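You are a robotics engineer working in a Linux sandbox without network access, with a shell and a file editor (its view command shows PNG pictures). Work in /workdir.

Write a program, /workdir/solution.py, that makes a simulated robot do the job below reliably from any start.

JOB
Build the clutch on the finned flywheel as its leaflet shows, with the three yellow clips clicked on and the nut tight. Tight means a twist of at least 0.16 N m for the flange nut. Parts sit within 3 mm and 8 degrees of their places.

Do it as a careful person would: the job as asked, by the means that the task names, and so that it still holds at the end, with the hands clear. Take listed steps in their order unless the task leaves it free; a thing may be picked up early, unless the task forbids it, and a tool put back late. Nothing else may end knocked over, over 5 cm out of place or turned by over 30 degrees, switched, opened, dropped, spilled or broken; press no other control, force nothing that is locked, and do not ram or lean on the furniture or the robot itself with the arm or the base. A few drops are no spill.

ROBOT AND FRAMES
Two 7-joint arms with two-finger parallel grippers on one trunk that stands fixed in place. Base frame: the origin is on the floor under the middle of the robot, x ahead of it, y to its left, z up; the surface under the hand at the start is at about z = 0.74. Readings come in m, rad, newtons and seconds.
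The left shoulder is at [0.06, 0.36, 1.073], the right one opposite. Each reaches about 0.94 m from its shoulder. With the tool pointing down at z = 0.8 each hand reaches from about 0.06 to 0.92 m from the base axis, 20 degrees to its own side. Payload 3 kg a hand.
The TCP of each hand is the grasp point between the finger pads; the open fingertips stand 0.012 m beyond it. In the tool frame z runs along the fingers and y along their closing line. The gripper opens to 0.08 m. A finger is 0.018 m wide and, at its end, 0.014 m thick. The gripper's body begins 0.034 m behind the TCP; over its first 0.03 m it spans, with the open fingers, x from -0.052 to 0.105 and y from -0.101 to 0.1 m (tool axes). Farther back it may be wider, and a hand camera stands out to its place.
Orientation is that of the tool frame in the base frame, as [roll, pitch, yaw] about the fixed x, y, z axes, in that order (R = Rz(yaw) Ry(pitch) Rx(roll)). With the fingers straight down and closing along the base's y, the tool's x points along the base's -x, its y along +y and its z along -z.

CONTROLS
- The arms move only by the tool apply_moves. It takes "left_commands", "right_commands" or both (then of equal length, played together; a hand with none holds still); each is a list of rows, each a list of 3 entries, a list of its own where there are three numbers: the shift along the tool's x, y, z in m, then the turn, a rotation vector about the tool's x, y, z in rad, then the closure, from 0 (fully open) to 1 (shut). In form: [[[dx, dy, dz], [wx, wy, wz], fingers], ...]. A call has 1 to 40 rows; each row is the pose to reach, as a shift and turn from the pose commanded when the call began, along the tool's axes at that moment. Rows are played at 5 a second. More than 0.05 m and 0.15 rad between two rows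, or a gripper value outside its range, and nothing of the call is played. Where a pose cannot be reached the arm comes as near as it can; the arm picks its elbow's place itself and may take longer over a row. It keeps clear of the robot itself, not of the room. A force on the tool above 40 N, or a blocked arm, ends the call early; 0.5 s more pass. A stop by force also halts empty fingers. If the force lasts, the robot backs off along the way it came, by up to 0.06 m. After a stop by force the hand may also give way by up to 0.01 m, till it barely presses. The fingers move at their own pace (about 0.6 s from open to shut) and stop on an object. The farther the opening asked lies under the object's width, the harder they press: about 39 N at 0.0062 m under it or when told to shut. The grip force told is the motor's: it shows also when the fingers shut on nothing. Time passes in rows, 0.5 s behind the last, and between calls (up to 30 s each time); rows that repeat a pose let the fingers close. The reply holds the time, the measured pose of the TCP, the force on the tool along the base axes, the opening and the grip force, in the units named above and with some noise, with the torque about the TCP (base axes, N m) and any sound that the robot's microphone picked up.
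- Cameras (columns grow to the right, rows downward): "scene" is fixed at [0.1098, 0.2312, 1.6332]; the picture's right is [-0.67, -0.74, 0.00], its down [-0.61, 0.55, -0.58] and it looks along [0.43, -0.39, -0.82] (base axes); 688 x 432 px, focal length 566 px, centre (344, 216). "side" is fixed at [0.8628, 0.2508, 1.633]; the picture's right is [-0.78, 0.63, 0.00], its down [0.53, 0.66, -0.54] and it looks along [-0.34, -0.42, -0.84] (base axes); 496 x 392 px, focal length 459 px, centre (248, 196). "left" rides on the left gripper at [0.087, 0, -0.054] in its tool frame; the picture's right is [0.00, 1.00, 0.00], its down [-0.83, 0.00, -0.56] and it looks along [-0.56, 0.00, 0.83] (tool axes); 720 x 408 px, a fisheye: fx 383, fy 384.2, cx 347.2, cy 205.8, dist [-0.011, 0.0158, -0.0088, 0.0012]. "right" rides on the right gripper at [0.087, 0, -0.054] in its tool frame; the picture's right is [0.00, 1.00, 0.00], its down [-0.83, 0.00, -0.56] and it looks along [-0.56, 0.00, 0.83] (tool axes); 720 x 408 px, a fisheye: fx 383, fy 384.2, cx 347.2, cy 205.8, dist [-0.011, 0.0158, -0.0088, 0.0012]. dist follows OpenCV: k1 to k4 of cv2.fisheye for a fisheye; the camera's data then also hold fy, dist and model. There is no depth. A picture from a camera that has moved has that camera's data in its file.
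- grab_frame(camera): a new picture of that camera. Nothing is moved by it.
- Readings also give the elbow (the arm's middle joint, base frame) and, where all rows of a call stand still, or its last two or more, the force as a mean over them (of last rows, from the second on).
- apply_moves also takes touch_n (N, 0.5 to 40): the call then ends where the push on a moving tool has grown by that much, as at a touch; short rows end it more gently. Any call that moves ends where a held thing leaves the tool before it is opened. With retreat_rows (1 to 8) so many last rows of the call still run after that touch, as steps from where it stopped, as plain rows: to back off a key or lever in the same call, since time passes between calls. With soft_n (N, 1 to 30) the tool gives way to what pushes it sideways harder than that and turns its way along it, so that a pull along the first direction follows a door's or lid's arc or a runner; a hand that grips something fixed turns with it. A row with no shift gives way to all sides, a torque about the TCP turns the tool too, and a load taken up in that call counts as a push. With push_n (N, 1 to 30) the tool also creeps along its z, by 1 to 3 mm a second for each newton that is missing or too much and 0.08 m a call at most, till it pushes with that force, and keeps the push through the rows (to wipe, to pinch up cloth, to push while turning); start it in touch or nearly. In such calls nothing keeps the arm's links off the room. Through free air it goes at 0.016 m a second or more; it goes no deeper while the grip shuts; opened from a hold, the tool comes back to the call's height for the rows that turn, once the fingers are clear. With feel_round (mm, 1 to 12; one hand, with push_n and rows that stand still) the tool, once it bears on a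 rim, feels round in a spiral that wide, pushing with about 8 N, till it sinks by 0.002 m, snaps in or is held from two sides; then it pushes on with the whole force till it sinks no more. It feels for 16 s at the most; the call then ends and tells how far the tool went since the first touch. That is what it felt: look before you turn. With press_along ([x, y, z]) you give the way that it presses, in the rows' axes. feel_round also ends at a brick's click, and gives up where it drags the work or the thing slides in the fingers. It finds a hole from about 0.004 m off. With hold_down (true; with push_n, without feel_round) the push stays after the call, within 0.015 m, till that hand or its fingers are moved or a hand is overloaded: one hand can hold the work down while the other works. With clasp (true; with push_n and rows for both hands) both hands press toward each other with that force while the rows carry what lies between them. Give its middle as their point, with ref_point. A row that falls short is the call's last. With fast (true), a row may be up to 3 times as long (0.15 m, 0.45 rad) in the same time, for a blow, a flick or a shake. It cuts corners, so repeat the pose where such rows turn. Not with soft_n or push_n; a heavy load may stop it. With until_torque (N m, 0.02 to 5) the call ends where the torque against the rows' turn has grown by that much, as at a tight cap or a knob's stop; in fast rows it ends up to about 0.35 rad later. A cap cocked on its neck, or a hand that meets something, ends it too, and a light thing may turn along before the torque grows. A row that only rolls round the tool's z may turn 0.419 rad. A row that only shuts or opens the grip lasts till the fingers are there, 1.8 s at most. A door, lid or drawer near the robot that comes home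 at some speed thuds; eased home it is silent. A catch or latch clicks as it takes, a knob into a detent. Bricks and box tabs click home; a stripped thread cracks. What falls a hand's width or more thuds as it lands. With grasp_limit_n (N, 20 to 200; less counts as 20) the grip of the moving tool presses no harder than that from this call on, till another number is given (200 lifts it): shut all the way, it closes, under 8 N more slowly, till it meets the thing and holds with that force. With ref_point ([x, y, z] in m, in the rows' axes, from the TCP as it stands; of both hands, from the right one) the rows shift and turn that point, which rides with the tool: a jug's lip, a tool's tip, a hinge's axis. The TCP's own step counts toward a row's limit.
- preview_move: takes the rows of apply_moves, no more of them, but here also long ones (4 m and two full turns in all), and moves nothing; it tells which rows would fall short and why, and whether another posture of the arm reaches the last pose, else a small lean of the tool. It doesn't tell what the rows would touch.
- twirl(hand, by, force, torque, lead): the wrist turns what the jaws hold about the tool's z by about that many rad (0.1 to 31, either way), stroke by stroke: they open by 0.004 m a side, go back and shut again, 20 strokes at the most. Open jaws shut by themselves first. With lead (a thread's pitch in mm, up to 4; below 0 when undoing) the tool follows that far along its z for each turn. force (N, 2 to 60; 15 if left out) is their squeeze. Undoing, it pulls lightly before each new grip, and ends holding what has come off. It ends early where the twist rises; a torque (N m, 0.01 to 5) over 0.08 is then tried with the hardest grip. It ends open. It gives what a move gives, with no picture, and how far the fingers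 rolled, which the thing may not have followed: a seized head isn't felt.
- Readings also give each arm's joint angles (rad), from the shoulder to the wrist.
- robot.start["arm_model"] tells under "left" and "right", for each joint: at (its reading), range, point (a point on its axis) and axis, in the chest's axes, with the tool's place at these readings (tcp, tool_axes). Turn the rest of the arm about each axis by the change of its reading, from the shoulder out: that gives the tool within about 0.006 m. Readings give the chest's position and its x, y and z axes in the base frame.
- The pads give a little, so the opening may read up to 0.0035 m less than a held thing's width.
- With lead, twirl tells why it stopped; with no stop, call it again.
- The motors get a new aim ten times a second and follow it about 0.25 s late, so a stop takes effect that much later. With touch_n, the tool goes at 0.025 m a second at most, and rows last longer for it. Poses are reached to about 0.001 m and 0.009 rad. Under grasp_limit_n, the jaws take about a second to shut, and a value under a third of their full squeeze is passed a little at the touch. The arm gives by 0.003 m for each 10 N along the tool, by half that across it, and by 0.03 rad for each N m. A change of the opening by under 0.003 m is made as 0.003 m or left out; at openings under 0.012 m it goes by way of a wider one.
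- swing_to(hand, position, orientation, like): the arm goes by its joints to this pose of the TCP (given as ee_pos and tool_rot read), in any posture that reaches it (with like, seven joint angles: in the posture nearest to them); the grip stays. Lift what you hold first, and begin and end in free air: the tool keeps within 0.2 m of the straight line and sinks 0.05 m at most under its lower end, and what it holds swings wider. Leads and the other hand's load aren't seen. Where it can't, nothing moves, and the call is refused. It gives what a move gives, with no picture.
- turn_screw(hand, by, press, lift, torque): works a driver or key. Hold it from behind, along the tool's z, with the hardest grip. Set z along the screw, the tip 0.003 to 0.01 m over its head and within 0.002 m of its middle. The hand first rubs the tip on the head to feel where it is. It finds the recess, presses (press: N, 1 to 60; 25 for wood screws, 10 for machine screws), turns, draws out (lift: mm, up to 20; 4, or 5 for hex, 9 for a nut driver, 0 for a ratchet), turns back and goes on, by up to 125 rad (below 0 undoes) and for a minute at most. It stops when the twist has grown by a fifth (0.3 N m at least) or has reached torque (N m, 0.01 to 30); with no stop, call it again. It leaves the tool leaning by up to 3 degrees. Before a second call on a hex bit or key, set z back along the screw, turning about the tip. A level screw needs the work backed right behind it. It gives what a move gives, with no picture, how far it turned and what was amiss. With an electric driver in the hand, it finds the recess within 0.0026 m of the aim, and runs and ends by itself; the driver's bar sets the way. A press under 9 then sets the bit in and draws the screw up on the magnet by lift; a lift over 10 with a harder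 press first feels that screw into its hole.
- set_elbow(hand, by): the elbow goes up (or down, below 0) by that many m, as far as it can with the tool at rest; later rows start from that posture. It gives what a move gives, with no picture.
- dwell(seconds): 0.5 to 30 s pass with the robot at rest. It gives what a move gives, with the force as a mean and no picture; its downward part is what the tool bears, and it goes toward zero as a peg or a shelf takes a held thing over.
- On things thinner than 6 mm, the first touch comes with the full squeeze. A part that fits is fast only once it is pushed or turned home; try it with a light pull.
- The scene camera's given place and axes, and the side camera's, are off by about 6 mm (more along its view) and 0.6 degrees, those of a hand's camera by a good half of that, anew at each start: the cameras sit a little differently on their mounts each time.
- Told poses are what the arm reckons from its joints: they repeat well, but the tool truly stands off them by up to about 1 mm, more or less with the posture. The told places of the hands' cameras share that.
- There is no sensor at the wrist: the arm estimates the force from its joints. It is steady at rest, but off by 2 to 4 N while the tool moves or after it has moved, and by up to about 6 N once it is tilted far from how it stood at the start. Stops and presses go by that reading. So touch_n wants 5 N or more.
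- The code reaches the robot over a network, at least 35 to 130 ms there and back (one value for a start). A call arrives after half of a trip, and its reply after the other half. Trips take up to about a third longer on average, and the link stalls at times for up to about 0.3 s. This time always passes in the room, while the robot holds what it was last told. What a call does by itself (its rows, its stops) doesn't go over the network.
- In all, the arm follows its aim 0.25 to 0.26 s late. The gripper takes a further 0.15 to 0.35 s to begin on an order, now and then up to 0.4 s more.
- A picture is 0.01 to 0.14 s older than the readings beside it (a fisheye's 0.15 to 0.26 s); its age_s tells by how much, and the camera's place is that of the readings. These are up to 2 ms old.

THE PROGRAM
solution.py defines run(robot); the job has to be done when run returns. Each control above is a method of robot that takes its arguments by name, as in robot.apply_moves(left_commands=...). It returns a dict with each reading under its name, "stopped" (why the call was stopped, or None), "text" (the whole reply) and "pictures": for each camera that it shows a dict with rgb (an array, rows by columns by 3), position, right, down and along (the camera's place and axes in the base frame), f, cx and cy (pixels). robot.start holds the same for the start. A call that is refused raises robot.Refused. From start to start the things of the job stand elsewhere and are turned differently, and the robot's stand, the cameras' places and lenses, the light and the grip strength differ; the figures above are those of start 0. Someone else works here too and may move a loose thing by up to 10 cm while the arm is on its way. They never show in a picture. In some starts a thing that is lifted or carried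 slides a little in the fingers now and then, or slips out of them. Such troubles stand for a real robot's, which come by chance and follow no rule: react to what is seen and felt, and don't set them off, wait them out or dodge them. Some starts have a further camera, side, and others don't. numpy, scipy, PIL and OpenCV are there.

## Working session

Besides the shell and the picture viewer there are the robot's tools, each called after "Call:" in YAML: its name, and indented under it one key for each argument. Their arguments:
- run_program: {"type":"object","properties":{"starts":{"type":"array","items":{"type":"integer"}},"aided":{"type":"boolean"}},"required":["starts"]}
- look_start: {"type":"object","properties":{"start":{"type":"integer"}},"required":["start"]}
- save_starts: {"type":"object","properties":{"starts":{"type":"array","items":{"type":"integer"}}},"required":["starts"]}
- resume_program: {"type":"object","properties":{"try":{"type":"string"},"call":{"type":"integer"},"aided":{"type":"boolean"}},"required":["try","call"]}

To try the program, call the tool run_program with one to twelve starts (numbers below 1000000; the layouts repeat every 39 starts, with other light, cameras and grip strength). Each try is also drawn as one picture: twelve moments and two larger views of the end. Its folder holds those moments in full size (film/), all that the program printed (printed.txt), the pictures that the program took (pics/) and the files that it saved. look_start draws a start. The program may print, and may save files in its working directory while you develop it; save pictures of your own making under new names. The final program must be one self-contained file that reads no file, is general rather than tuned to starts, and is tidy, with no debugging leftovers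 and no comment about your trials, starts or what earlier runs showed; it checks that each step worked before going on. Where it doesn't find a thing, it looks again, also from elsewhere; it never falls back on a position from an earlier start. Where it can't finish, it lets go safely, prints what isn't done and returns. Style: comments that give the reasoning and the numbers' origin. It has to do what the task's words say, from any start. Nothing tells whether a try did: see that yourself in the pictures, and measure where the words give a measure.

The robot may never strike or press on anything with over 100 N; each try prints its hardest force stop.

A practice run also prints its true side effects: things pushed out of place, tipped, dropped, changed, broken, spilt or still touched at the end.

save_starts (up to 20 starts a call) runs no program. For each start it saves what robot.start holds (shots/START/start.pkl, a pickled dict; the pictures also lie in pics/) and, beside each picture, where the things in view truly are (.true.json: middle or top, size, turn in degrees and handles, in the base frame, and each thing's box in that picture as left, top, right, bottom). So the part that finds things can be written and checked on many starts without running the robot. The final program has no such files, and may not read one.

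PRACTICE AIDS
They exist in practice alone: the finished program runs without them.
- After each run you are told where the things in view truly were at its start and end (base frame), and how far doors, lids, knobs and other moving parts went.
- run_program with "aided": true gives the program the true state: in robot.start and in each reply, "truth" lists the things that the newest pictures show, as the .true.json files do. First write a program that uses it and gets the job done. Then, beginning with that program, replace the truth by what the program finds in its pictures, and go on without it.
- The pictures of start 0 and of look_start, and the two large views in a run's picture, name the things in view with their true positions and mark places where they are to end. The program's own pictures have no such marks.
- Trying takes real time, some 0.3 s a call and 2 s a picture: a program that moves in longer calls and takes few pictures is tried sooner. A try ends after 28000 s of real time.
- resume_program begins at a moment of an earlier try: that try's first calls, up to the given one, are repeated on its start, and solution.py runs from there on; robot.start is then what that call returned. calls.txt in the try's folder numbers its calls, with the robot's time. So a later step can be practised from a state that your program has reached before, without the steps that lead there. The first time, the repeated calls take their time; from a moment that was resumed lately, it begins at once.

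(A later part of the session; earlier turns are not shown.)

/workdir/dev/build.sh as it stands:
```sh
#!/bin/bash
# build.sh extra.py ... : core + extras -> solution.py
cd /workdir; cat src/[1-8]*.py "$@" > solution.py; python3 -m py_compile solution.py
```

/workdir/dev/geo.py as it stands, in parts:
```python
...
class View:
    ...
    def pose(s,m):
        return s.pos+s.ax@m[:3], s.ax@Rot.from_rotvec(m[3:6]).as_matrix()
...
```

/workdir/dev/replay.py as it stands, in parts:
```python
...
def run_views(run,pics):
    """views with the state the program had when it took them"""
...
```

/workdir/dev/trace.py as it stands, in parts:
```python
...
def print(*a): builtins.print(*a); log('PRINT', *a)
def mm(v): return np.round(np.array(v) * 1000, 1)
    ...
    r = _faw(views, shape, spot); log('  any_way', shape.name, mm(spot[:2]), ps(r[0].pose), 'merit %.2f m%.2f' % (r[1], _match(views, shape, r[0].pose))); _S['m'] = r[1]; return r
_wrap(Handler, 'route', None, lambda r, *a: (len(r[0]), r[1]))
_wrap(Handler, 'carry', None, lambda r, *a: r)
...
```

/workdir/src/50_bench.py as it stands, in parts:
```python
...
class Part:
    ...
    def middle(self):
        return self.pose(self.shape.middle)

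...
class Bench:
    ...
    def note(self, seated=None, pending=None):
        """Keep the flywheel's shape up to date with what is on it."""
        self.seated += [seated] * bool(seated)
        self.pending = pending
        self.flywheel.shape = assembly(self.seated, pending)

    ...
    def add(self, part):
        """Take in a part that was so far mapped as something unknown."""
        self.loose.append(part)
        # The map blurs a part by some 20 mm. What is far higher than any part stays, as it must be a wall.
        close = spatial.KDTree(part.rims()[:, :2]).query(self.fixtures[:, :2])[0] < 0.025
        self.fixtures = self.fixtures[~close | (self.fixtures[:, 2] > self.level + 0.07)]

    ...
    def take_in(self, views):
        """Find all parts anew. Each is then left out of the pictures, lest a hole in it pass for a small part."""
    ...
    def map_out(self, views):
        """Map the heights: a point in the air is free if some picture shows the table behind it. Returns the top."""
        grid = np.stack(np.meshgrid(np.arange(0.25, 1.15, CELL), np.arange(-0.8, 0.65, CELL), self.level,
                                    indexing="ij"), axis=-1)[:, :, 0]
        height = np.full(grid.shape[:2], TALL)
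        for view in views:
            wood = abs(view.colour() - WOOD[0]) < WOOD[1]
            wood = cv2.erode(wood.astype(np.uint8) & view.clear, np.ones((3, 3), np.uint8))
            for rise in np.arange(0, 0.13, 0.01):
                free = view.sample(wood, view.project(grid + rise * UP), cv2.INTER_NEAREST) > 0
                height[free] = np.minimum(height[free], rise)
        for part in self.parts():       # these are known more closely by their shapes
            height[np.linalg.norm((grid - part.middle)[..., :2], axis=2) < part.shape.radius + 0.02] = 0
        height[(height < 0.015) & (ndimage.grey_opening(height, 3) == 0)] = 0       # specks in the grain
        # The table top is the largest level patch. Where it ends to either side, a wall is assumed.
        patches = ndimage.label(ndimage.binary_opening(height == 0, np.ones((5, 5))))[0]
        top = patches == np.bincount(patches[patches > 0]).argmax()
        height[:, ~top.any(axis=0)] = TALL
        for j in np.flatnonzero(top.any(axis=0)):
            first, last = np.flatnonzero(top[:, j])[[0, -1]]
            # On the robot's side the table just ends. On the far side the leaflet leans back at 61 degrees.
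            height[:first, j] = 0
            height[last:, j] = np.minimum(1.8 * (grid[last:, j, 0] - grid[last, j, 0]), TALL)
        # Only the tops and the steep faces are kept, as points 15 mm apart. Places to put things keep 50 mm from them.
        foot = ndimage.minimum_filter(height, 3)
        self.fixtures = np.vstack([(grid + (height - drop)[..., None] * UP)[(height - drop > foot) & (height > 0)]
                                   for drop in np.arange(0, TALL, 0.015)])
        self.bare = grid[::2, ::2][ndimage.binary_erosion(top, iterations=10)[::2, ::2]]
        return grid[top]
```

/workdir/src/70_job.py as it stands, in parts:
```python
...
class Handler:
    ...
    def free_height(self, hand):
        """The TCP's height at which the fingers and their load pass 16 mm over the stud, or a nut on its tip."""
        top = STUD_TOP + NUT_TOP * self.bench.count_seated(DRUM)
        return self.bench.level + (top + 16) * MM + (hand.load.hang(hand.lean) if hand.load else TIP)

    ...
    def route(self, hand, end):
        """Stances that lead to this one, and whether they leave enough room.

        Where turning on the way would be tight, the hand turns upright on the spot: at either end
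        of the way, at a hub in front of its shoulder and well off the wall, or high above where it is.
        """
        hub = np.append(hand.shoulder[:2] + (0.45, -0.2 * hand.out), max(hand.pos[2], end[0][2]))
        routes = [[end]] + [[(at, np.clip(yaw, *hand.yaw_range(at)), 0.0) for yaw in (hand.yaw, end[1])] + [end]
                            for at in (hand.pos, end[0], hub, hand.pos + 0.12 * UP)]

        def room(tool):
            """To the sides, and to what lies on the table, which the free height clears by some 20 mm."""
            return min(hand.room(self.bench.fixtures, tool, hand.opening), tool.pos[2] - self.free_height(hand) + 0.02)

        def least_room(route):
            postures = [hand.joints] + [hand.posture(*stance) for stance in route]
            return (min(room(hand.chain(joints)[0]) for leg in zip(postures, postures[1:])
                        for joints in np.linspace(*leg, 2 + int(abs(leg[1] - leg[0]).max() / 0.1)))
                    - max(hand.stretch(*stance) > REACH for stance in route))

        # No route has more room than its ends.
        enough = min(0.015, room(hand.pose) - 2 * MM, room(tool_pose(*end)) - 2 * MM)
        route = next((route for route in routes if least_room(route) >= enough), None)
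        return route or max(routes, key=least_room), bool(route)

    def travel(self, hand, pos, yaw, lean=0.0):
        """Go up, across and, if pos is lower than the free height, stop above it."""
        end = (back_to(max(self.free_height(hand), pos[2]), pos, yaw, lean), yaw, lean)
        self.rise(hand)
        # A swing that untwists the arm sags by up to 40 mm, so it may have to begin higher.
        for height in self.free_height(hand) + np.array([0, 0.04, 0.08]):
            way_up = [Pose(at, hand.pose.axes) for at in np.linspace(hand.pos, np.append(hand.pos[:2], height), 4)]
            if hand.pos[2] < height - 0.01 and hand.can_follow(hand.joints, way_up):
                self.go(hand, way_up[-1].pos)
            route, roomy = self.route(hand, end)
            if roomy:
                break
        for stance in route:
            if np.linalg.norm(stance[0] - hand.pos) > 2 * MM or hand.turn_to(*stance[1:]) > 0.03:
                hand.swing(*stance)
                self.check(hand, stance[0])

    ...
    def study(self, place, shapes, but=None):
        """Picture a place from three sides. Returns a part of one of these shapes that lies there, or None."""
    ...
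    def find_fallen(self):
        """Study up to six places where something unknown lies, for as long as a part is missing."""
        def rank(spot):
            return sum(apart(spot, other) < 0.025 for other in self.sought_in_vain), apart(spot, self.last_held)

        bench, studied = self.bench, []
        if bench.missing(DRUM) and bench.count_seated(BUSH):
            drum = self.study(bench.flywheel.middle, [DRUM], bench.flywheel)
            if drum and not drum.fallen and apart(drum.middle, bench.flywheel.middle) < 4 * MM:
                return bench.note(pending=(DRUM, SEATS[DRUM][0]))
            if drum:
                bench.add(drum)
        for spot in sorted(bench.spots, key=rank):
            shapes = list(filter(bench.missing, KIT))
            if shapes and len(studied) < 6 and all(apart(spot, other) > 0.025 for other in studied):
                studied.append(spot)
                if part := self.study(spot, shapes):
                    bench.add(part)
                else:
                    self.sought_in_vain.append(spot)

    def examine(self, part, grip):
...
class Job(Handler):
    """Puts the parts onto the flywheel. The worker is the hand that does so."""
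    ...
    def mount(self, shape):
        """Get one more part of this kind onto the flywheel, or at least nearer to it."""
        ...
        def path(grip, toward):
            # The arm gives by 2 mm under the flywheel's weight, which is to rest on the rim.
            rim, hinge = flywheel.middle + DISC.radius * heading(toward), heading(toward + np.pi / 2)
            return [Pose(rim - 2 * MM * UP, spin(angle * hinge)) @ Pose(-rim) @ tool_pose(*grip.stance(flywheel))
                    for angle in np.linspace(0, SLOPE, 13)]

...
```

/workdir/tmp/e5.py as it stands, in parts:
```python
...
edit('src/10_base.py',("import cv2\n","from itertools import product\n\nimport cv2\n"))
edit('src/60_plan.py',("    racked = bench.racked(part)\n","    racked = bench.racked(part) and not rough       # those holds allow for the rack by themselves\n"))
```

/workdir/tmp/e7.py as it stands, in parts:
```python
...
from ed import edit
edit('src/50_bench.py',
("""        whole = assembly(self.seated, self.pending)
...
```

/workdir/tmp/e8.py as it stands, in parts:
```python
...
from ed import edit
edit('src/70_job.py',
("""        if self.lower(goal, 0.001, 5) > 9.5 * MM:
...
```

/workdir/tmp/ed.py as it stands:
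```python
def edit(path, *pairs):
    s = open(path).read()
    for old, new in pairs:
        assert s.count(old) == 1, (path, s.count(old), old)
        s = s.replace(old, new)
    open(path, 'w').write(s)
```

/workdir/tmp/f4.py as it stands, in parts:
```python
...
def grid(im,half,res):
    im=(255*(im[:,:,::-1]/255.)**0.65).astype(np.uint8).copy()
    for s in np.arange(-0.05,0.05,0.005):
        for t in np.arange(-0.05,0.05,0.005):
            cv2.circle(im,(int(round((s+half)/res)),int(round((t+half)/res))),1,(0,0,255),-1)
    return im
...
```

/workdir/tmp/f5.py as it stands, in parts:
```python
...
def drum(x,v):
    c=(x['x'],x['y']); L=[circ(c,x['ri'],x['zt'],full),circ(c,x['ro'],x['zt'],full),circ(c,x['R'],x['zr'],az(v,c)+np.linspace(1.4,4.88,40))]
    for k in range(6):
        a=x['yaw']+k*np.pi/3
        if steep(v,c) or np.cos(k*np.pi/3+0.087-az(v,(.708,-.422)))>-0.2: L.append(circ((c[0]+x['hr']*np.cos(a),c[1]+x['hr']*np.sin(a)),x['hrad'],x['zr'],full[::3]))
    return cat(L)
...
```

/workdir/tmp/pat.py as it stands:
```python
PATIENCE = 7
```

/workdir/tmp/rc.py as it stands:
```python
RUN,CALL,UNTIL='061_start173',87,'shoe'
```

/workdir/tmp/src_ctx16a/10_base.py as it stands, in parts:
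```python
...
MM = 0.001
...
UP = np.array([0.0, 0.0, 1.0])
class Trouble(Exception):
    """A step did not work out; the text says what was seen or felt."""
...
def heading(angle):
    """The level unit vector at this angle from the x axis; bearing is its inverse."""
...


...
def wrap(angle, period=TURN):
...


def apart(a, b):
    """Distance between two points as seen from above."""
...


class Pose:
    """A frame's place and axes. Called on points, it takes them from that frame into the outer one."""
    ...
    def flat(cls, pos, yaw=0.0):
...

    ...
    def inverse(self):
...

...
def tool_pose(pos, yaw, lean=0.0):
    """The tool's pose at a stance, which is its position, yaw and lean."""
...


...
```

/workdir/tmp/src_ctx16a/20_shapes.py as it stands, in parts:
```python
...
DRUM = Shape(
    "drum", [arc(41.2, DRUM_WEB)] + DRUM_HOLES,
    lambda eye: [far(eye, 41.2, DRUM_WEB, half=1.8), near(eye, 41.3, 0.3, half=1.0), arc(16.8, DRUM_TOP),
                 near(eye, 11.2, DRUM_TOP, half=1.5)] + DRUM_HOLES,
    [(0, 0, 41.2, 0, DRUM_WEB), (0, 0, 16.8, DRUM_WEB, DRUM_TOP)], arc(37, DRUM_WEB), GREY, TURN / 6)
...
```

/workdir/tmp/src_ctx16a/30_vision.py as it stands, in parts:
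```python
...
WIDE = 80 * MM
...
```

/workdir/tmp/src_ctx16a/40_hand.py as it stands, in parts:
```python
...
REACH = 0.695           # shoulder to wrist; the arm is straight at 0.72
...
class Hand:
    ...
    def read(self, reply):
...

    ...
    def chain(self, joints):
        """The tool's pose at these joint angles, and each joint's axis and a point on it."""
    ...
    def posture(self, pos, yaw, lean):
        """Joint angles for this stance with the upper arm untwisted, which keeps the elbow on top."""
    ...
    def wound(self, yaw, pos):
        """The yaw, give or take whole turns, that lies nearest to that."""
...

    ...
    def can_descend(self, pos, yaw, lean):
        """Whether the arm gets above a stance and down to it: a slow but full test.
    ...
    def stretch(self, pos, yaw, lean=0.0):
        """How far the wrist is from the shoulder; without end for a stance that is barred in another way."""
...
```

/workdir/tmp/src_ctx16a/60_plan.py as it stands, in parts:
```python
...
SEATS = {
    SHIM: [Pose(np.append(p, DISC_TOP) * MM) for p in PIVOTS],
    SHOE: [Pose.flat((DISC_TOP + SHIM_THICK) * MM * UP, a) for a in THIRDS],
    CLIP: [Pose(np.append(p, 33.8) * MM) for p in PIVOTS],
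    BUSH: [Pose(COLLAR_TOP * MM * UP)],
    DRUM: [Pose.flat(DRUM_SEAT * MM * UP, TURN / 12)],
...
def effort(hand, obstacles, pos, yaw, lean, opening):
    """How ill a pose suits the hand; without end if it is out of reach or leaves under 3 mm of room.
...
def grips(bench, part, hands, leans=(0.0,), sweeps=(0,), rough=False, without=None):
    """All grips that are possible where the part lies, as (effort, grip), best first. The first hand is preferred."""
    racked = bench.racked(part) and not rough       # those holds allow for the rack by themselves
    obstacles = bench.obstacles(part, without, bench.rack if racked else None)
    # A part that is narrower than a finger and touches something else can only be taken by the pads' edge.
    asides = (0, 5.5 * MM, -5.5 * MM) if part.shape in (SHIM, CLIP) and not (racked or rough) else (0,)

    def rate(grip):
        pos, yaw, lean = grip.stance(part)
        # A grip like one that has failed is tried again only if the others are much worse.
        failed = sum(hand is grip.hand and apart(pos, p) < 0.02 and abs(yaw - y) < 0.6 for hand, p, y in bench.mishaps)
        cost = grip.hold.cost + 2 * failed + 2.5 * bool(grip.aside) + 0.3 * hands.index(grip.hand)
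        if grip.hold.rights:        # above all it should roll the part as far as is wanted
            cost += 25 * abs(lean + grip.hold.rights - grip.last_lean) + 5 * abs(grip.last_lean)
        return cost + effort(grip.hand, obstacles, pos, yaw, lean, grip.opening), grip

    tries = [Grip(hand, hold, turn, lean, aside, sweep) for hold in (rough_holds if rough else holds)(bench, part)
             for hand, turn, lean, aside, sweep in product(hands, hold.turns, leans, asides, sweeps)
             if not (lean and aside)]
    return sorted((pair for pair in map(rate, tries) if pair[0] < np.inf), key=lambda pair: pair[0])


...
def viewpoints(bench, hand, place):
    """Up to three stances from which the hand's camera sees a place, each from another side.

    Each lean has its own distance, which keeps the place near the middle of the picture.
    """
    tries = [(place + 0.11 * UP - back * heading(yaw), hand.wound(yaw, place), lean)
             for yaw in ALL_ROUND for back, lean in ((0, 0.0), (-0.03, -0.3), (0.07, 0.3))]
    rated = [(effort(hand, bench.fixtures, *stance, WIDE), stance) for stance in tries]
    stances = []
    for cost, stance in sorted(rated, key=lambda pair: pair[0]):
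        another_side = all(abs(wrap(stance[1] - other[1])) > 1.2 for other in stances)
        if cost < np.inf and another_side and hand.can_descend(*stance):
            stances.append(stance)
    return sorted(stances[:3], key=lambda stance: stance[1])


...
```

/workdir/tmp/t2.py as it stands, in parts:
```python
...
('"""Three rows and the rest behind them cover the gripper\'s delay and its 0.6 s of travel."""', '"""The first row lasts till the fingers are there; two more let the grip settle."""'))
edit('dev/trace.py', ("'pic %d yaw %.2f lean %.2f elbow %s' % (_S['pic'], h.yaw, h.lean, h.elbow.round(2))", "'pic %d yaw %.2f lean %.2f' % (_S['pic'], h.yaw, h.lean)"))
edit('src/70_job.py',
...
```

```bash
cd /workdir && cp -r src tmp/src_ctx17a && cat > tmp/e1.py <<'EOF'
import sys; sys.path.insert(0,'tmp'); from ed import edit
edit('src/50_bench.py',
("""        # Only the tops and the steep faces are kept, as points 15 mm apart. Places to put things keep 50 mm from them.
        foot = ndimage.minimum_filter(height, 3)
""","""        # The tops and steep faces are kept as points 15 mm apart, the inside as posts too close for the gripper's body.
        foot = ndimage.minimum_filter(height, 3)
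        foot[::12, ::12] = 0
"""),
("""        self.bare = grid[::2, ::2][ndimage.binary_erosion(top, iterations=10)[::2, ::2]]
""","""        self.bare = grid[::2, ::2][ndimage.binary_erosion(top, iterations=10)[::2, ::2]]        # 50 mm from all that
"""))
edit('src/60_plan.py',
("""    obstacles = bench.obstacles(part, without, bench.rack if racked else None)
""","""    obstacles = bench.obstacles(part, without, bench.rack if racked else None)
    if part.shape is DRUM:      # it may have the stud in its bore, where the fingers do not meet that
        obstacles = obstacles[np.linalg.norm(part.pose.inverse()(obstacles)[:, :2], axis=1) > 0.015]
"""),
('''    Each lean has its own distance, which keeps the place near the middle of the picture.
    """
    tries = [(place + 0.11 * UP - back * heading(yaw), hand.wound(yaw, place), lean)
             for yaw in ALL_ROUND for back, lean in ((0, 0.0), (-0.03, -0.3), (0.07, 0.3))]
    rated = [(effort(hand, bench.fixtures, *stance, WIDE), stance) for stance in tries]
    stances = []
    for cost, stance in sorted(rated, key=lambda pair: pair[0]):
        another_side = all(abs(wrap(stance[1] - other[1])) > 1.2 for other in stances)
        if cost < np.inf and another_side and hand.can_descend(*stance):
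            stances.append(stance)
    return sorted(stances[:3], key=lambda stance: stance[1])
''','''    Each lean has its own distance, which keeps the place near the middle of the picture. Only at a wall does the
    hand stand aside of it. Just for a look, it keeps 12 mm of room.
    """
    def camera(stance):
        return tool_pose(*stance)(hand.mount.pos)

    rated, stances = [], []
    for yaw, (back, lean), aside in product(ALL_ROUND, ((0, 0.0), (-0.03, -0.3), (0.07, 0.3)), (0, 0.1, -0.1)):
        pos = Pose.flat(place, yaw)((-back, aside, 0.11))
        stance = (pos, hand.wound(yaw, pos), lean)
        if hand.room(bench.fixtures, tool_pose(*stance), WIDE) > 0.012:
            rated.append((effort(hand, bench.fixtures, *stance, WIDE) + 4 * bool(aside), stance))
    for cost, stance in sorted(rated, key=lambda pair: pair[0]):
        # 95 mm is as far as a turn of the upright hand by 1.15 rad takes its camera.
        another_side = all(apart(camera(stance), camera(other)) > 0.095 for other in stances)
        if cost < np.inf and len(stances) < 3 and another_side and hand.can_descend(*stance):
            stances.append(stance)
    return sorted(stances, key=lambda stance: stance[1])
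'''))
edit('src/70_job.py',
('''        """Stances that lead to this one, and whether they leave enough room.
''','''        """Stances that lead to this one, and whether they leave enough room; None for them if all ways meet something.
'''),
('''        def room(tool):
            """To the sides, and to what lies on the table, which the free height clears by some 20 mm."""
            return min(hand.room(self.bench.fixtures, tool, hand.opening), tool.pos[2] - self.free_height(hand) + 0.02)

        def least_room(route):
            postures = [hand.joints] + [hand.posture(*stance) for stance in route]
            return (min(room(hand.chain(joints)[0]) for leg in zip(postures, postures[1:])
                        for joints in np.linspace(*leg, 2 + int(abs(leg[1] - leg[0]).max() / 0.1)))
                    - max(hand.stretch(*stance) > REACH for stance in route))

        # No route has more room than its ends.
        enough = min(0.015, room(hand.pose) - 2 * MM, room(tool_pose(*end)) - 2 * MM)
        route = next((route for route in routes if least_room(route) >= enough), None)
        return route or max(routes, key=least_room), bool(route)
''','''        def rooms(tool):
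            """To the sides, and to what lies on the table, which the free height clears by some 20 mm."""
            return hand.room(self.bench.fixtures, tool, hand.opening), tool.pos[2] - self.free_height(hand) + 0.02

        # No route has more room than its ends.
        ends, tight = np.minimum(rooms(hand.pose), rooms(tool_pose(*end))) - 2 * MM, []
        for route in routes:
            if all(hand.stretch(*stance) <= REACH for stance in route[:-1]):
                postures = [hand.joints] + [hand.posture(*stance) for stance in route]
                least = np.min([rooms(hand.chain(joints)[0]) for leg in zip(postures, postures[1:])
                                for joints in np.linspace(*leg, 2 + int(abs(leg[1] - leg[0]).max() / 0.1))], axis=0)
                if min(least) >= min(0.015, *ends):
                    return route, True
                if least[0] >= min(MM, ends[0]):
                    tight.append((min(least), route))
        return max(tight, key=lambda pair: pair[0], default=(0, None))[1], False
'''),
('''            if roomy:
                break
        for stance in route:
''','''            if roomy:
                break
        if not route:
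            raise Trouble(f"the {hand.side} hand finds no free way")
        for stance in route:
'''),
('''            drum = self.study(bench.flywheel.middle, [DRUM], bench.flywheel)
            if drum and not drum.fallen and apart(drum.middle, bench.flywheel.middle) < 4 * MM:
                return bench.note(pending=(DRUM, SEATS[DRUM][0]))
            if drum:
                bench.add(drum)
''','''            flywheel, drum = bench.flywheel, self.study(bench.flywheel.middle, [DRUM], bench.flywheel)
            # Up there it is level only once its bore has taken the bush; on the bush's edge it tilts by 0.25 rad.
            if drum and drum.pose.tilt < 0.15 and drum.pose.pos[2] > bench.level + 0.015:
                flywheel.pose = Pose.flat(np.append(drum.middle[:2], flywheel.middle[2]), flywheel.yaw)
                return bench.note(pending=(DRUM, SEATS[DRUM][0]))
            if drum:
                bench.note(pending=None)
                bench.add(drum)
'''),
('''                studied.append(spot)
                if part := self.study(spot, shapes):
                    bench.add(part)
                else:
                    self.sought_in_vain.append(spot)
''','''                studied.append(spot)
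                self.sought_in_vain.append(spot)        # also if the look comes to grief
                if part := self.study(spot, shapes):
                    bench.add(part)
                    self.sought_in_vain.pop()
'''))
edit('dev/trace.py',("(len(r[0]), r[1])","(len(r[0] or []), r[1])"))
EOF
python3 tmp/e1.py; awk 'length>120' src/*.py; cat dev/replay.py; cat dev/resume.py; cat tmp/r4.py; grep -n "study\|PRINT" runs/072_start211/log.txt | cut -c1-200 | head -20
```

```text
exec(open('/workdir/dev/load.py').read())
SH={s.name:s for s in (FLYWHEEL,SHIM,SHOE,CLIP,BUSH,DRUM,NUT,RACK)}
_P=lambda p: Pose(p[0],np.array(p[1]))
def run_views(run,pics):
    """views with the state the program had when it took them"""
    rows={d['pic']:d for d in map(json.loads,open(run+'/views.jsonl'))}
    pngs=[p for p in sorted(glob.glob(run+'/pics/*.png'),key=lambda p:int(os.path.basename(p).split('_')[0])) if not os.path.basename(p).startswith('000_')]
    out=[]
    for n in (pics if pics is not None else rows):
        d=rows[n]; h=FakeHand(d); h.mount=_P(d['mount']); h.pose=_P(d['pose']); h.wood=d['wood'] and complex(*d['wood'])
        v=View(h,read_pic(pngs[n-1])); v.d=d; v.name=str(n)
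        v.seated=[(SH[s],_P(p)) for s,p in d['seated']]; v.fw=d['fw'] and _P(d['fw']); v.loose=[Part(SH[s],_P(p)) for s,p in d['loose']]
        v.load=d['load'] and (SH[d['load'][0]],v.tool@_P(d['load'][1])); v.rack=d['rack'] and Part(RACK,_P(d['rack'])); out.append(v)
    return out


# ---- restoring the job's state in a resumed try (set RUN, CALL before) ----
import pickle, glob, os
class _Start:
    def __init__(s, r, start): s.r = r; s.start = start
    def __getattr__(s, k): return getattr(s.r, k)
def restore(robot, run, call):
    SH = {s.name: s for s in (FLYWHEEL, SHIM, SHOE, CLIP, BUSH, DRUM, NUT, RACK)}; P = lambda p: Pose(p[0], np.array(p[1]))
    job = Job(_Start(robot, pickle.load(open('/workdir/shots/0/start.pkl', 'rb'))))
    rows = [json.loads(l) for l in open('/workdir/runs/%s/views.jsonl' % run)]
    before = [d for d in rows if d['call'] <= call]; d = next((d for d in rows if d['call'] > call), rows[-1])
    rep = robot.dwell(seconds=0.5); b = job.bench
    for h in job.hands:
        h.read(rep); h.take_attitude(); h.closure = float(np.clip(1 - h.opening / WIDE, 0, 1))
        m = [e for e in before + [d] if e['side'] == h.side][-1]; h.mount, h.told_mount = P(m['mount']), P(m['told'])
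        w = [e['wood'] for e in rows if e['side'] == h.side and e['wood']]; h.wood = complex(*w[0]) if w else None
    b.level = d['level']; b.seated = [(SH[s], P(p)) for s, p in d['seated']]; b.flywheel = Part(assembly(b.seated), P(d['fw']))
    b.loose = [Part(SH[s], P(p)) for s, p in d['loose']]; b.rack = d['rack'] and Part(RACK, P(d['rack']))
    f = '/workdir/runs/%s/map.npz' % run
    if os.path.exists(f): z = np.load(f); b.fixtures, b.bare = z['fixtures'], z['bare']
    job.worker = job.hands[d['side'] == 'right']; job.calibrated = [job.worker]
    return job

exec(open('/workdir/dev/resume.py').read())
def run(robot):
    R=_Robot(robot); job=restore(R,RUN,CALL); b=job.bench
    m=job.mount
    def mount(shape):
        if shape.name==UNTIL: raise KeyboardInterrupt
        return m(shape)
    job.mount=mount
    try:
        job.last_held=min(job.hands,key=lambda h:h.pos[2]).pos
        job.let_go(); job.build(); print('built')
    except KeyboardInterrupt: print('reached',UNTIL)
    except Exception: log(traceback.format_exc()); builtins.print(traceback.format_exc()[-600:])
146: 112   142   PRINT Putting it back, as the shim has slid in the fingers.
418: 294   348  PRINT Setback 1: the clip is not where it was.
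684: 483   590   PRINT INJECT bush flywheel [ 639. -128.]
688: 486   594  PRINT Setback 2: the bush has left the fingers.
810: 594   710    study ['bush'] [ 854.2 -241.4]
822: 604   733    study -> bush [ 851.7 -255.8   16. ] y-27.4 t1.77 ax [ 0.17  0.97 -0.19] 
843: 614   749    study ['bush'] [ 851.7 -255.8]
856: 624   765    study -> bush [ 851.8 -256.    16.1] y-26.8 t1.77 ax [ 0.18  0.96 -0.2 ] 
882: 642   799    study ['bush'] [430. -90.]
895: 652   812    study -> bush [423.5 -95.8  13.6] y28.5 t1.59 ax [-0.5   0.86 -0.02] 
1010: 737   927   PRINT INJECT drum near 0.9 [ 623. -104.]
1014: 740   931  PRINT Setback 3: the drum has left the fingers.
1136: 848  1049    study ['drum'] [ 622.8 -105.1]
1154: 858  1069    study -> drum [ 625.2 -102.4   36.5] y-161.9 t0.07 ax [-0.05 -0.05  1.  ] 
1156: 858  1069  PRINT Setback 4: no hand can get at the drum.
1277: 965  1214    study ['drum'] [ 622.7 -104.9]
1295: 975  1235    study -> drum [ 625.2 -102.7   36.5] y-162.1 t0.07 ax [-0.05 -0.05  1.  ] 
1297: 975  1235  PRINT Setback 5: no hand can get at the drum.
1418:1082  1379    study ['drum'] [ 622.8 -104.7]
1436:1092  1399    study -> drum [ 625.5 -102.7   36.5] y-162.0 t0.07 ax [-0.05 -0.05  1.  ] 
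```

```bash
cd /workdir && cat > tmp/e1.py <<'EOF'
import sys; sys.path.insert(0,'tmp'); from ed import edit
edit('src/70_job.py',
('''            # Up there it is level only once its bore has taken the bush; on the bush's edge it tilts by 0.25 rad.
            if drum and drum.pose.tilt < 0.15 and drum.pose.pos[2] > bench.level + 0.015:
''','''            # If its bore has taken the bush, it only needs a push. On the bush's edge it tilts by 0.25 rad.
            if drum and drum.pose.tilt < 0.15 and apart(drum.middle, flywheel.middle) < 0.012:
'''))
EOF
python3 tmp/e1.py; for s in 212 217; do grep "INJECT drum\|study -> drum\|Setback" runs/072_start$s/log.txt | cut -c1-150 | head -9; done; cat dev/load.py | head -20; cat > tmp/d3.py <<'EOF'
import sys,pickle,time
exec(open('/workdir/dev/replay.py').read())
class R: start=pickle.load(open('/workdir/shots/0/start.pkl','rb')); Refused=KeyError
j=Job(R); b=j.bench; h=j.hands[1]
vs=run_views('runs/072_start213',range(1,13))
for s in ('left','right'):
    w=[v.d['wood'] for v in run_views('runs/072_start213',[5,13,14])]
rows=[json.loads(l) for l in open('runs/072_start213/views.jsonl')]
for v in vs: v.hand.wood=complex(*[d['wood'] for d in rows if d['side']==v.d['side'] and d['wood']][0])
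b.take_in(vs); f=b.fixtures; print(len(f))
for place in ([0.7688,-0.535,0.74],[0.6,-0.53,0.74],[0.45,-0.53,0.74],[0.6,-0.1,0.74],[0.9,-0.2,0.74]):
    t=time.time(); st=viewpoints(b,h,np.array(place)); print(place,'%.2fs'%(time.time()-t))
    for s in st: print('  ',s, h.room(f,tool_pose(*s),WIDE), h.stretch(*s))
    for a,c in zip(st,st[1:]):
        h.opening=WIDE; h.pose=tool_pose(*a); h.yaw,h.lean=a[1:]; h.joints=h.posture(*a); t=time.time(); r=j.route(h,c); print('   route',r[0] and len(r[0]),r[1],'%.2fs'%(time.time()-t))
EOF
python3 tmp/d3.py
```

```text
 201   250  PRINT Setback 1: the shoe has left the fingers.
 360   479  PRINT Setback 2: a shoe was not to be seen on the table.
 523   716  PRINT Setback 3: a shoe was not to be seen on the table.
 900  1243  PRINT Setback 4: the bush is not where it was.
 985  1361  PRINT Setback 5: the bush has left the fingers.
1121  1529   PRINT INJECT drum near 3.0 [ 578. -143.]
1124  1533  PRINT Setback 6: the drum has left the fingers.
1245  1680    study -> drum [ 579.8 -147.9   39.6] y61.4 t0.28 ax [-0.01  0.28  0.96] 
1245  1680  PRINT Setback 7: no hand can get at the drum.
 208   252  PRINT Setback 1: the shim would not go on.
 338   420  PRINT Setback 2: the shoe has left the fingers.
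 434   548  PRINT Setback 3: the jaws closed to 0.0 mm on the shoe.
 545   711  PRINT Setback 4: the jaws closed to 0.0 mm on the shoe.
 710   933  PRINT Setback 5: the clip does not go home.
 920  1193  PRINT Setback 6: the bush has left the fingers.
1146  1482   PRINT INJECT drum near 3.7 [695.   4.]
1149  1487  PRINT Setback 7: the drum has left the fingers.
1271  1636    study -> drum [690.3   8.3  39.6] y-92.5 t0.29 ax [ 0.25 -0.14  0.96] 
import pickle,glob,sys,os,json,time
for f in sorted(glob.glob('/workdir/src/[1-8]*.py'))+['/workdir/dev/draw.py']: exec(compile(open(f).read(),f,'exec'))
np.set_printoptions(suppress=True,linewidth=200,precision=4)
class FakeHand:
    def __init__(s,d): s.told_mount=s.mount=Pose(*map(np.array,d['told'])); s.opening=d['opening']; s.side=d['side']
def load_views(pattern,hands=None):
    hands={} if hands is None else hands; out=[]
    for f in sorted(glob.glob(pattern)):
        d=pickle.load(open(f,'rb')); h=hands.setdefault(d['side'],FakeHand(d)); h.opening=d['opening']
        if 'mount' in d and not hasattr(h,'own'): h.mount=Pose(*d['mount'])
        h.pose=Pose(d['pos'],d['axes'])
        v=View(h,d['pic']); v.name=os.path.basename(f)[:-4]; v.d=d; out.append(v)
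    return out
def read_pic(png):
    j=json.load(open(png[:-4]+'.json')); j['rgb']=cv2.imread(png)[:,:,::-1].copy(); return j
def survey_views(run):
    info=json.load(open(run+'/info.json')); pngs=[p for p in sorted(glob.glob(run+'/pics/*.png')) if '000_' not in p]
    hands={}; out=[]
    for d,png in zip(info['views'],pngs):
        new=d['side'] not in hands; h=hands.setdefault(d['side'],FakeHand(d)); h.opening=d['opening']; pic=read_pic(png)
20623
[0.7688, -0.535, 0.74] 0.23s
   (array([ 0.7688, -0.465 ,  0.85  ]), np.float64(-1.5707963267948966), 0.3) 0.03 0.6224703718884392
   (array([ 0.7582, -0.4134,  0.85  ]), np.float64(-0.5235987755983003), 0.3) 0.025149386787488036 0.5615876858224503
   route 1 True 0.02s
[0.6, -0.53, 0.74] 0.24s
   (array([ 0.6 , -0.46,  0.85]), np.float64(-1.5707963267948966), 0.3) 0.03 0.4538863882084467
   (array([ 0.6 , -0.43,  0.85]), np.float64(-1.1102230246251565e-16), 0.0) 0.013999999999999716 0.45661409036371275
   (array([ 0.6 , -0.43,  0.85]), np.float64(3.141592653589793), 0.0) 0.013999999999999716 0.45661409036371275
   route 3 True 0.11s
   route 3 True 0.15s
[0.45, -0.53, 0.74] 0.23s
   (array([ 0.45, -0.46,  0.85]), np.float64(-1.5707963267948968), 0.3) 0.03 0.3047745179702758
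   (array([ 0.45, -0.43,  0.85]), np.float64(2.220446049250313e-16), 0.0) 0.013999999999999773 0.3084214065044089
   (array([ 0.45, -0.43,  0.85]), np.float64(3.141592653589793), 0.0) 0.013999999999999716 0.3084214065044089
   route 3 True 0.12s
   route 3 True 0.16s
[0.6, -0.1, 0.74] 0.23s
   (array([ 0.6 , -0.1 ,  0.85]), np.float64(-0.7853981633974483), 0.0) 0.03 0.5113622209889767
   (array([ 0.6 , -0.1 ,  0.85]), np.float64(0.5235987755982987), 0.0) 0.03 0.5113622209889767
   (array([ 0.6 , -0.1 ,  0.85]), np.float64(1.8325957145940457), 0.0) 0.03 0.5113622209889767
   route 1 True 0.01s
   route 1 True 0.01s
[0.9, -0.2, 0.74] 0.25s
   (array([ 0.8394, -0.165 ,  0.85  ]), np.float64(-0.5235987755982987), 0.3) 0.03 0.6748470436356766
   (array([ 0.8324, -0.2181,  0.85  ]), np.float64(0.2617993877991497), 0.3) 0.03 0.6410628275109586
   (array([ 0.871 , -0.2078,  0.85  ]), np.float64(3.4033920413889427), -0.3) 0.03 0.6808167918914716
   route 1 True 0.01s
   route 1 True 0.03s
```

```bash
cd /workdir && echo "RUN,CALL,UNTIL='072_start217',1149,'nut'" > tmp/rc.py; dev/build.sh dev/trace.py tmp/pat.py tmp/rc.py tmp/r4.py
```

```text
(no output)
```

Call:
resume_program:
  try: "072_start217"
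  call: 1149

```text
start 217: the program ran to its end; ended at 1773 s after 184 calls; force stops 1, the hardest at 40 N; side effects: none; picture: runs/073_start217/film.png
truly, at the start (base frame, m): finned flywheel middle [0.748, -0.07, 0.776], turned 1.0 degrees; copper shim middle [0.595, 0.086, 0.756], turned -90.0 degrees; clutch shoe middle [0.699, 0.03, 0.746], turned -139.0 degrees; copper shim middle [0.595, 0.039, 0.756], turned -88.0 degrees; clutch shoe middle [0.659, 0.138, 0.746], turned -159.0 degrees; copper shim middle [0.596, -0.006, 0.756], turned -90.0 degrees; clutch shoe middle [0.517, -0.209, 0.746], turned 119.0 degrees; bronze bush middle [0.63, -0.126, 0.756], turned -8.0 degrees; clutch drum middle [0.594, -0.397, 0.76], turned 3.0 degrees; pivot clip middle [0.633, -0.083, 0.744], turned 106.0 degrees; pivot clip middle [0.537, -0.14, 0.744], turned -123.0 degrees; pivot clip middle [0.565, -0.265, 0.744], turned -117.0 degrees; flange nut middle [0.658, -0.236, 0.747], turned -123.0 degrees; valve cap middle [0.595, 0.281, 0.751], turned -90.0 degrees; air chamber middle [0.76, 0.32, 0.777], turned -90.0 degrees; inlet strainer middle [0.68, 0.32, 0.766], turned -90.0 degrees
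truly, at the end (base frame, m): finned flywheel middle [0.693, 0.006, 0.776], turned 27.0 degrees; clutch shoe middle [0.694, -0.016, 0.768], turned -121.0 degrees; copper shim middle [0.719, 0.004, 0.761], turned -95.0 degrees; clutch shoe middle [0.711, 0.019, 0.768], turned -2.0 degrees; copper shim middle [0.679, -0.016, 0.761], turned -100.0 degrees; clutch shoe middle [0.673, 0.016, 0.768], turned 117.0 degrees; bronze bush middle [0.693, 0.006, 0.786], turned -28.0 degrees; clutch drum middle [0.694, 0.005, 0.782], turned 27.0 degrees; pivot clip middle [0.679, -0.015, 0.778], turned 81.0 degrees; pivot clip middle [0.681, 0.029, 0.778], turned -171.0 degrees; pivot clip middle [0.718, 0.005, 0.778], turned -85.0 degrees; flange nut middle [0.658, -0.236, 0.747], turned -123.0 degrees; clutch leaflet middle [0.912, -0.093, 0.873], turned -90.0 degrees; valve cap middle [0.595, 0.281, 0.751], turned -90.0 degrees; air chamber middle [0.76, 0.32, 0.777], turned -90.0 degrees; inlet strainer middle [0.68, 0.32, 0.766], turned -90.0 degrees
reached nut
```

```bash
cd /workdir && grep -v "route ->\|look ->\|swing" runs/073_start217/log.txt | cut -c1-190 | sed -n 1,200p | tail -75
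```

```text
 112  1613    map_out -> None
 112  1613   survey -> fw [695.9   7.7  -1.5] y98.0 t0.00; nut [ 657. -239.]
 112  1613   look_at_shims -> [594.6  37.3  -0. ] y90.0 t0.00
 112  1613   find_fallen spots [[642.0, 20.0], [598.0, 284.0], [685.0, 326.0], [768.0, 328.0], [597.0, 356.0], [593.0, 417.0]]
 112  1613    study ['drum'] [695.9   7.7]
 114  1625     . l [380.2 360.  309.6] o79.8 g0 F [0.9, 0.8, 0.1] Tz 0.01 e361  
 123  1637       any_way drum [695.9   7.7] [690.4   8.1  39.8] y-92.7 t0.29 merit 0.95 m0.95
 123  1637       any_way drum [720.9   7.7] [716.3  16.5  61.4] y-140.7 t1.49 merit 0.00 m0.29
 123  1637       any_way drum [708.4  29.3] [692.3  39.1  73.7] y-141.5 t1.83 merit 0.00 m0.26
 123  1637       any_way drum [683.4  29.3] [671.   33.6  65.4] y-137.8 t1.66 merit 0.00 m0.22
 123  1637       any_way drum [670.9   7.7] [658.3  13.5  63.8] y-143.8 t1.66 merit 0.00 m0.21
 123  1637       any_way drum [683.4 -14. ] [672.7  -2.6  63.1] y-118.8 t1.58 merit 0.00 m0.27
 123  1637       any_way drum [708.4 -14. ] [701.5  -7.2  65. ] y-110.2 t1.52 merit 0.00 m0.25
 123  1637    study -> drum [690.4   8.1  39.8] y-92.7 t0.29 ax [ 0.25 -0.14  0.96] 
 123  1637   fetch drum
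 123  1637    take drum [690.4   8.1  39.8] y-92.7 t0.29 left yaw -0.50 lean -0.15 feel 0
 124  1669     . l [696.4   7.3 108.6] o43.7 g0 F [0.2, 1.9, -0.5] Tz 0.03 e217  
 126  1672     . l [702.9   0.8 108.5] o43.7 g0 F [0.2, 2.1, -1.2] Tz -0.05 e214  
 129  1674     . l [702.7   2.  101.6] o43.7 g0 F [0.4, 1.7, -0.6] Tz 0.03 e214  
 130  1675     . l [702.3   1.6  99.8] o43.7 g0 F [-0.4, 2.4, -0.4] Tz 0.08 e213  
 131  1677     . l [699.3   3.   78.8] o43.7 g0 F [0.9, 1.1, 0.1] Tz -0.06 e213 {'touch_n': 8} 
 132  1679     . l [699.2   2.8  78.9] o33.4 g38 F [0.7, 0.8, -0.1] Tz -0.05 e213  
 134  1680       refit drum [-0.1 -0.   0.1] m0.92
 135  1682     . l [701.3   1.9  93.6] o33.4 g38 F [1.2, 2.5, -1.6] Tz -0.08 e213  
 135  1682    put_down drum
 136  1683      . l [701.4   2.7 132.2] o33.4 g38 F [1.1, 1.7, -3.4] Tz -0.1 e218  
 137  1687      . l [412.7  58.8  53. ] o33.4 g38 F [1.0, 1.2, -0.3] Tz 0.05 e244  
 137  1687     carry -> True
 138  1688     . l [411.4  58.5  43. ] o33.4 g38 F [-0.2, 2.1, 2.3] Tz 0.06 e237 {'touch_n': 6} 
 139  1690     . l [411.3  58.7  41.9] o44.5 g0 F [-0.4, 1.4, 2.1] Tz 0.13 e236  
 140  1691     . l [408.7  60.4  99.3] o44.5 g0 F [1.1, 1.8, -0.4] Tz 0.04 e269  
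 141  1693   . l [408.4  60.3  98.9] o80.2 g0 F [1.3, 1.7, -0.3] Tz 0.04 e268  
 144  1697    locate -> False drum [695.9   7.7  20.5] y128.0 t0.00 m0.23 
 144  1697   locate_by_drum -> None
 144  1697   locate -> True flywheel [693.1   6.3  -1.5] y117.0 t0.00 m0.71 
 144  1697  prepare -> left fw [693.1   6.3  -1.5] y117.0 t0.00 m0.71 mount [-1.2  5.6 -4. ]
 144  1697  mount ======== drum
 144  1697   examine drum [410.   60.   -1.5] y-93.3 t0.00 left yaw -0.58 lean 0.00 feel 1
 147  1702    locate -> False drum [410.   60.   -1.5] y-93.3 t0.00 m0.61 
 147  1702    study ['drum'] [410.  60.]
 148  1704     . l [410.3  59.7  98.7] o80.2 g0 F [0.7, 1.0, -0.6] Tz -0.02 e267  
 157  1715       any_way drum [414.1  56.4] [412.7  57.7   0.9] y87.2 t0.00 merit 0.97 m0.97
 157  1715       any_way drum [446.2  84. ] [440.9 105.9  48.1] y156.4 t2.19 merit 0.00 m0.18
 157  1715       any_way drum [410.  60.] [412.6  57.7   1. ] y27.2 t0.00 merit 0.97 m0.97
 157  1715    study -> drum [412.7  57.7   0.9] y87.2 t0.00 ax [-0.  0.  1.] 
 157  1715   take drum [412.7  57.7   0.9] y87.2 t0.00 left yaw -0.83 lean 0.00 feel 1
 158  1737    . l [410.1  60.1 108.3] o44.1 g0 F [-0.6, 1.9, -1.2] Tz -0.11 e270  
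 160  1740    . l [412.8  57.9  66.8] o44.1 g0 F [-0.7, 1.6, -0.4] Tz 0.14 e248  
 163  1742    . l [413.   57.7  58.4] o44.1 g0 F [0.8, 1.3, -0.4] Tz 0.19 e244  
 164  1744    . l [412.5  57.8  40.1] o44.1 g0 F [0.3, 3.1, 0.8] Tz 0.08 e236 {'touch_n': 8} 
 165  1747    . l [412.9  57.7  36.5] o44.1 g0 F [-0.3, 2.6, 0.9] Tz 0.0 e233 {'touch_n': 5} ['stopped in row 10 (left hand): the force on the tool changed by as much as was asked; the comma
 166  1748    . l [412.   57.3  36.4] o32.7 g39 F [0.8, 2.5, 0.7] Tz -0.03 e233  
 168  1749      refit drum [ 0.6 -0.1  0.3] m0.86
 169  1751    . l [412.3  58.2  51.1] o32.7 g38 F [0.4, 2.3, -0.9] Tz -0.07 e242  
 170  1754    . l [592.8  23.7 112.4] o32.7 g38 F [-0.7, 3.7, -1.1] Tz -0.09 e239  
 170  1754   carry -> True
 172  1755     refit drum [-0.  0. -0.] m0.94
 172  1755   load drum [ 0.4 -0.  35.9] shift [-0.  0. -0.] tilt 0.01 m0.94 
 173  1757   . l [693.4   6.  111.8] o32.7 g38 F [0.8, 2.2, -1.0] Tz -0.02 e224  
 173  1757   line_up 
 175  1758      refit drum [-0.  0. -0.] m0.88
 175  1758    load drum [ 0.4 -0.  35.9] shift [0. 0. 0.] tilt 0.01 m0.88 
 175  1758    measure_flywheel -> [692.8   6.3  -1.4] y116.8 t0.00 m0.61
 175  1758   line_up -> goal [693.    6.   56.6] off [ 0.2 -0.1 55.3]
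 176  1762    . l [693.7   5.9  76.3] o32.7 g38 F [0.6, 2.1, -1.3] Tz 0.17 e219 {'touch_n': 6} ['stopped in row 14 (left hand): the force on the tool changed by as much as was asked; the com
 176  1762   lower -> 19.7
 177  1766   . l [694.3   5.7  58.9] o32.7 g38 F [-9.7, 6.8, 26.6] Tz 0.13 e217 {'push_n': 28} 
 178  1767   . l [694.4   5.7  58.9] o32.7 g38 F [-1.3, 2.9, 11.5] Tz 0.11 e218  
 179  1769   . l [694.2   5.7  59. ] o40.7 g0 F [0.9, 1.8, 0.1] Tz 0.12 e218  
 180  1770   . l [693.2   6.1  91.3] o40.7 g0 F [0.7, 1.0, -0.4] Tz -0.07 e221  
 181  1771   . l [695.    5.   99.1] o40.7 g0 F [0.1, 3.0, -0.7] Tz -0.09 e223  
 181  1771   make_sure drum
 184  1773     measure_flywheel -> [694.1   5.2  -1.3] y116.8 t0.00 m0.74
 184  1773    find_on_seat -> drum [ 0.1 -0.3  1.9] y-119.6 t0.01 m0.90 
 184  1773  PRINT reached nut
```

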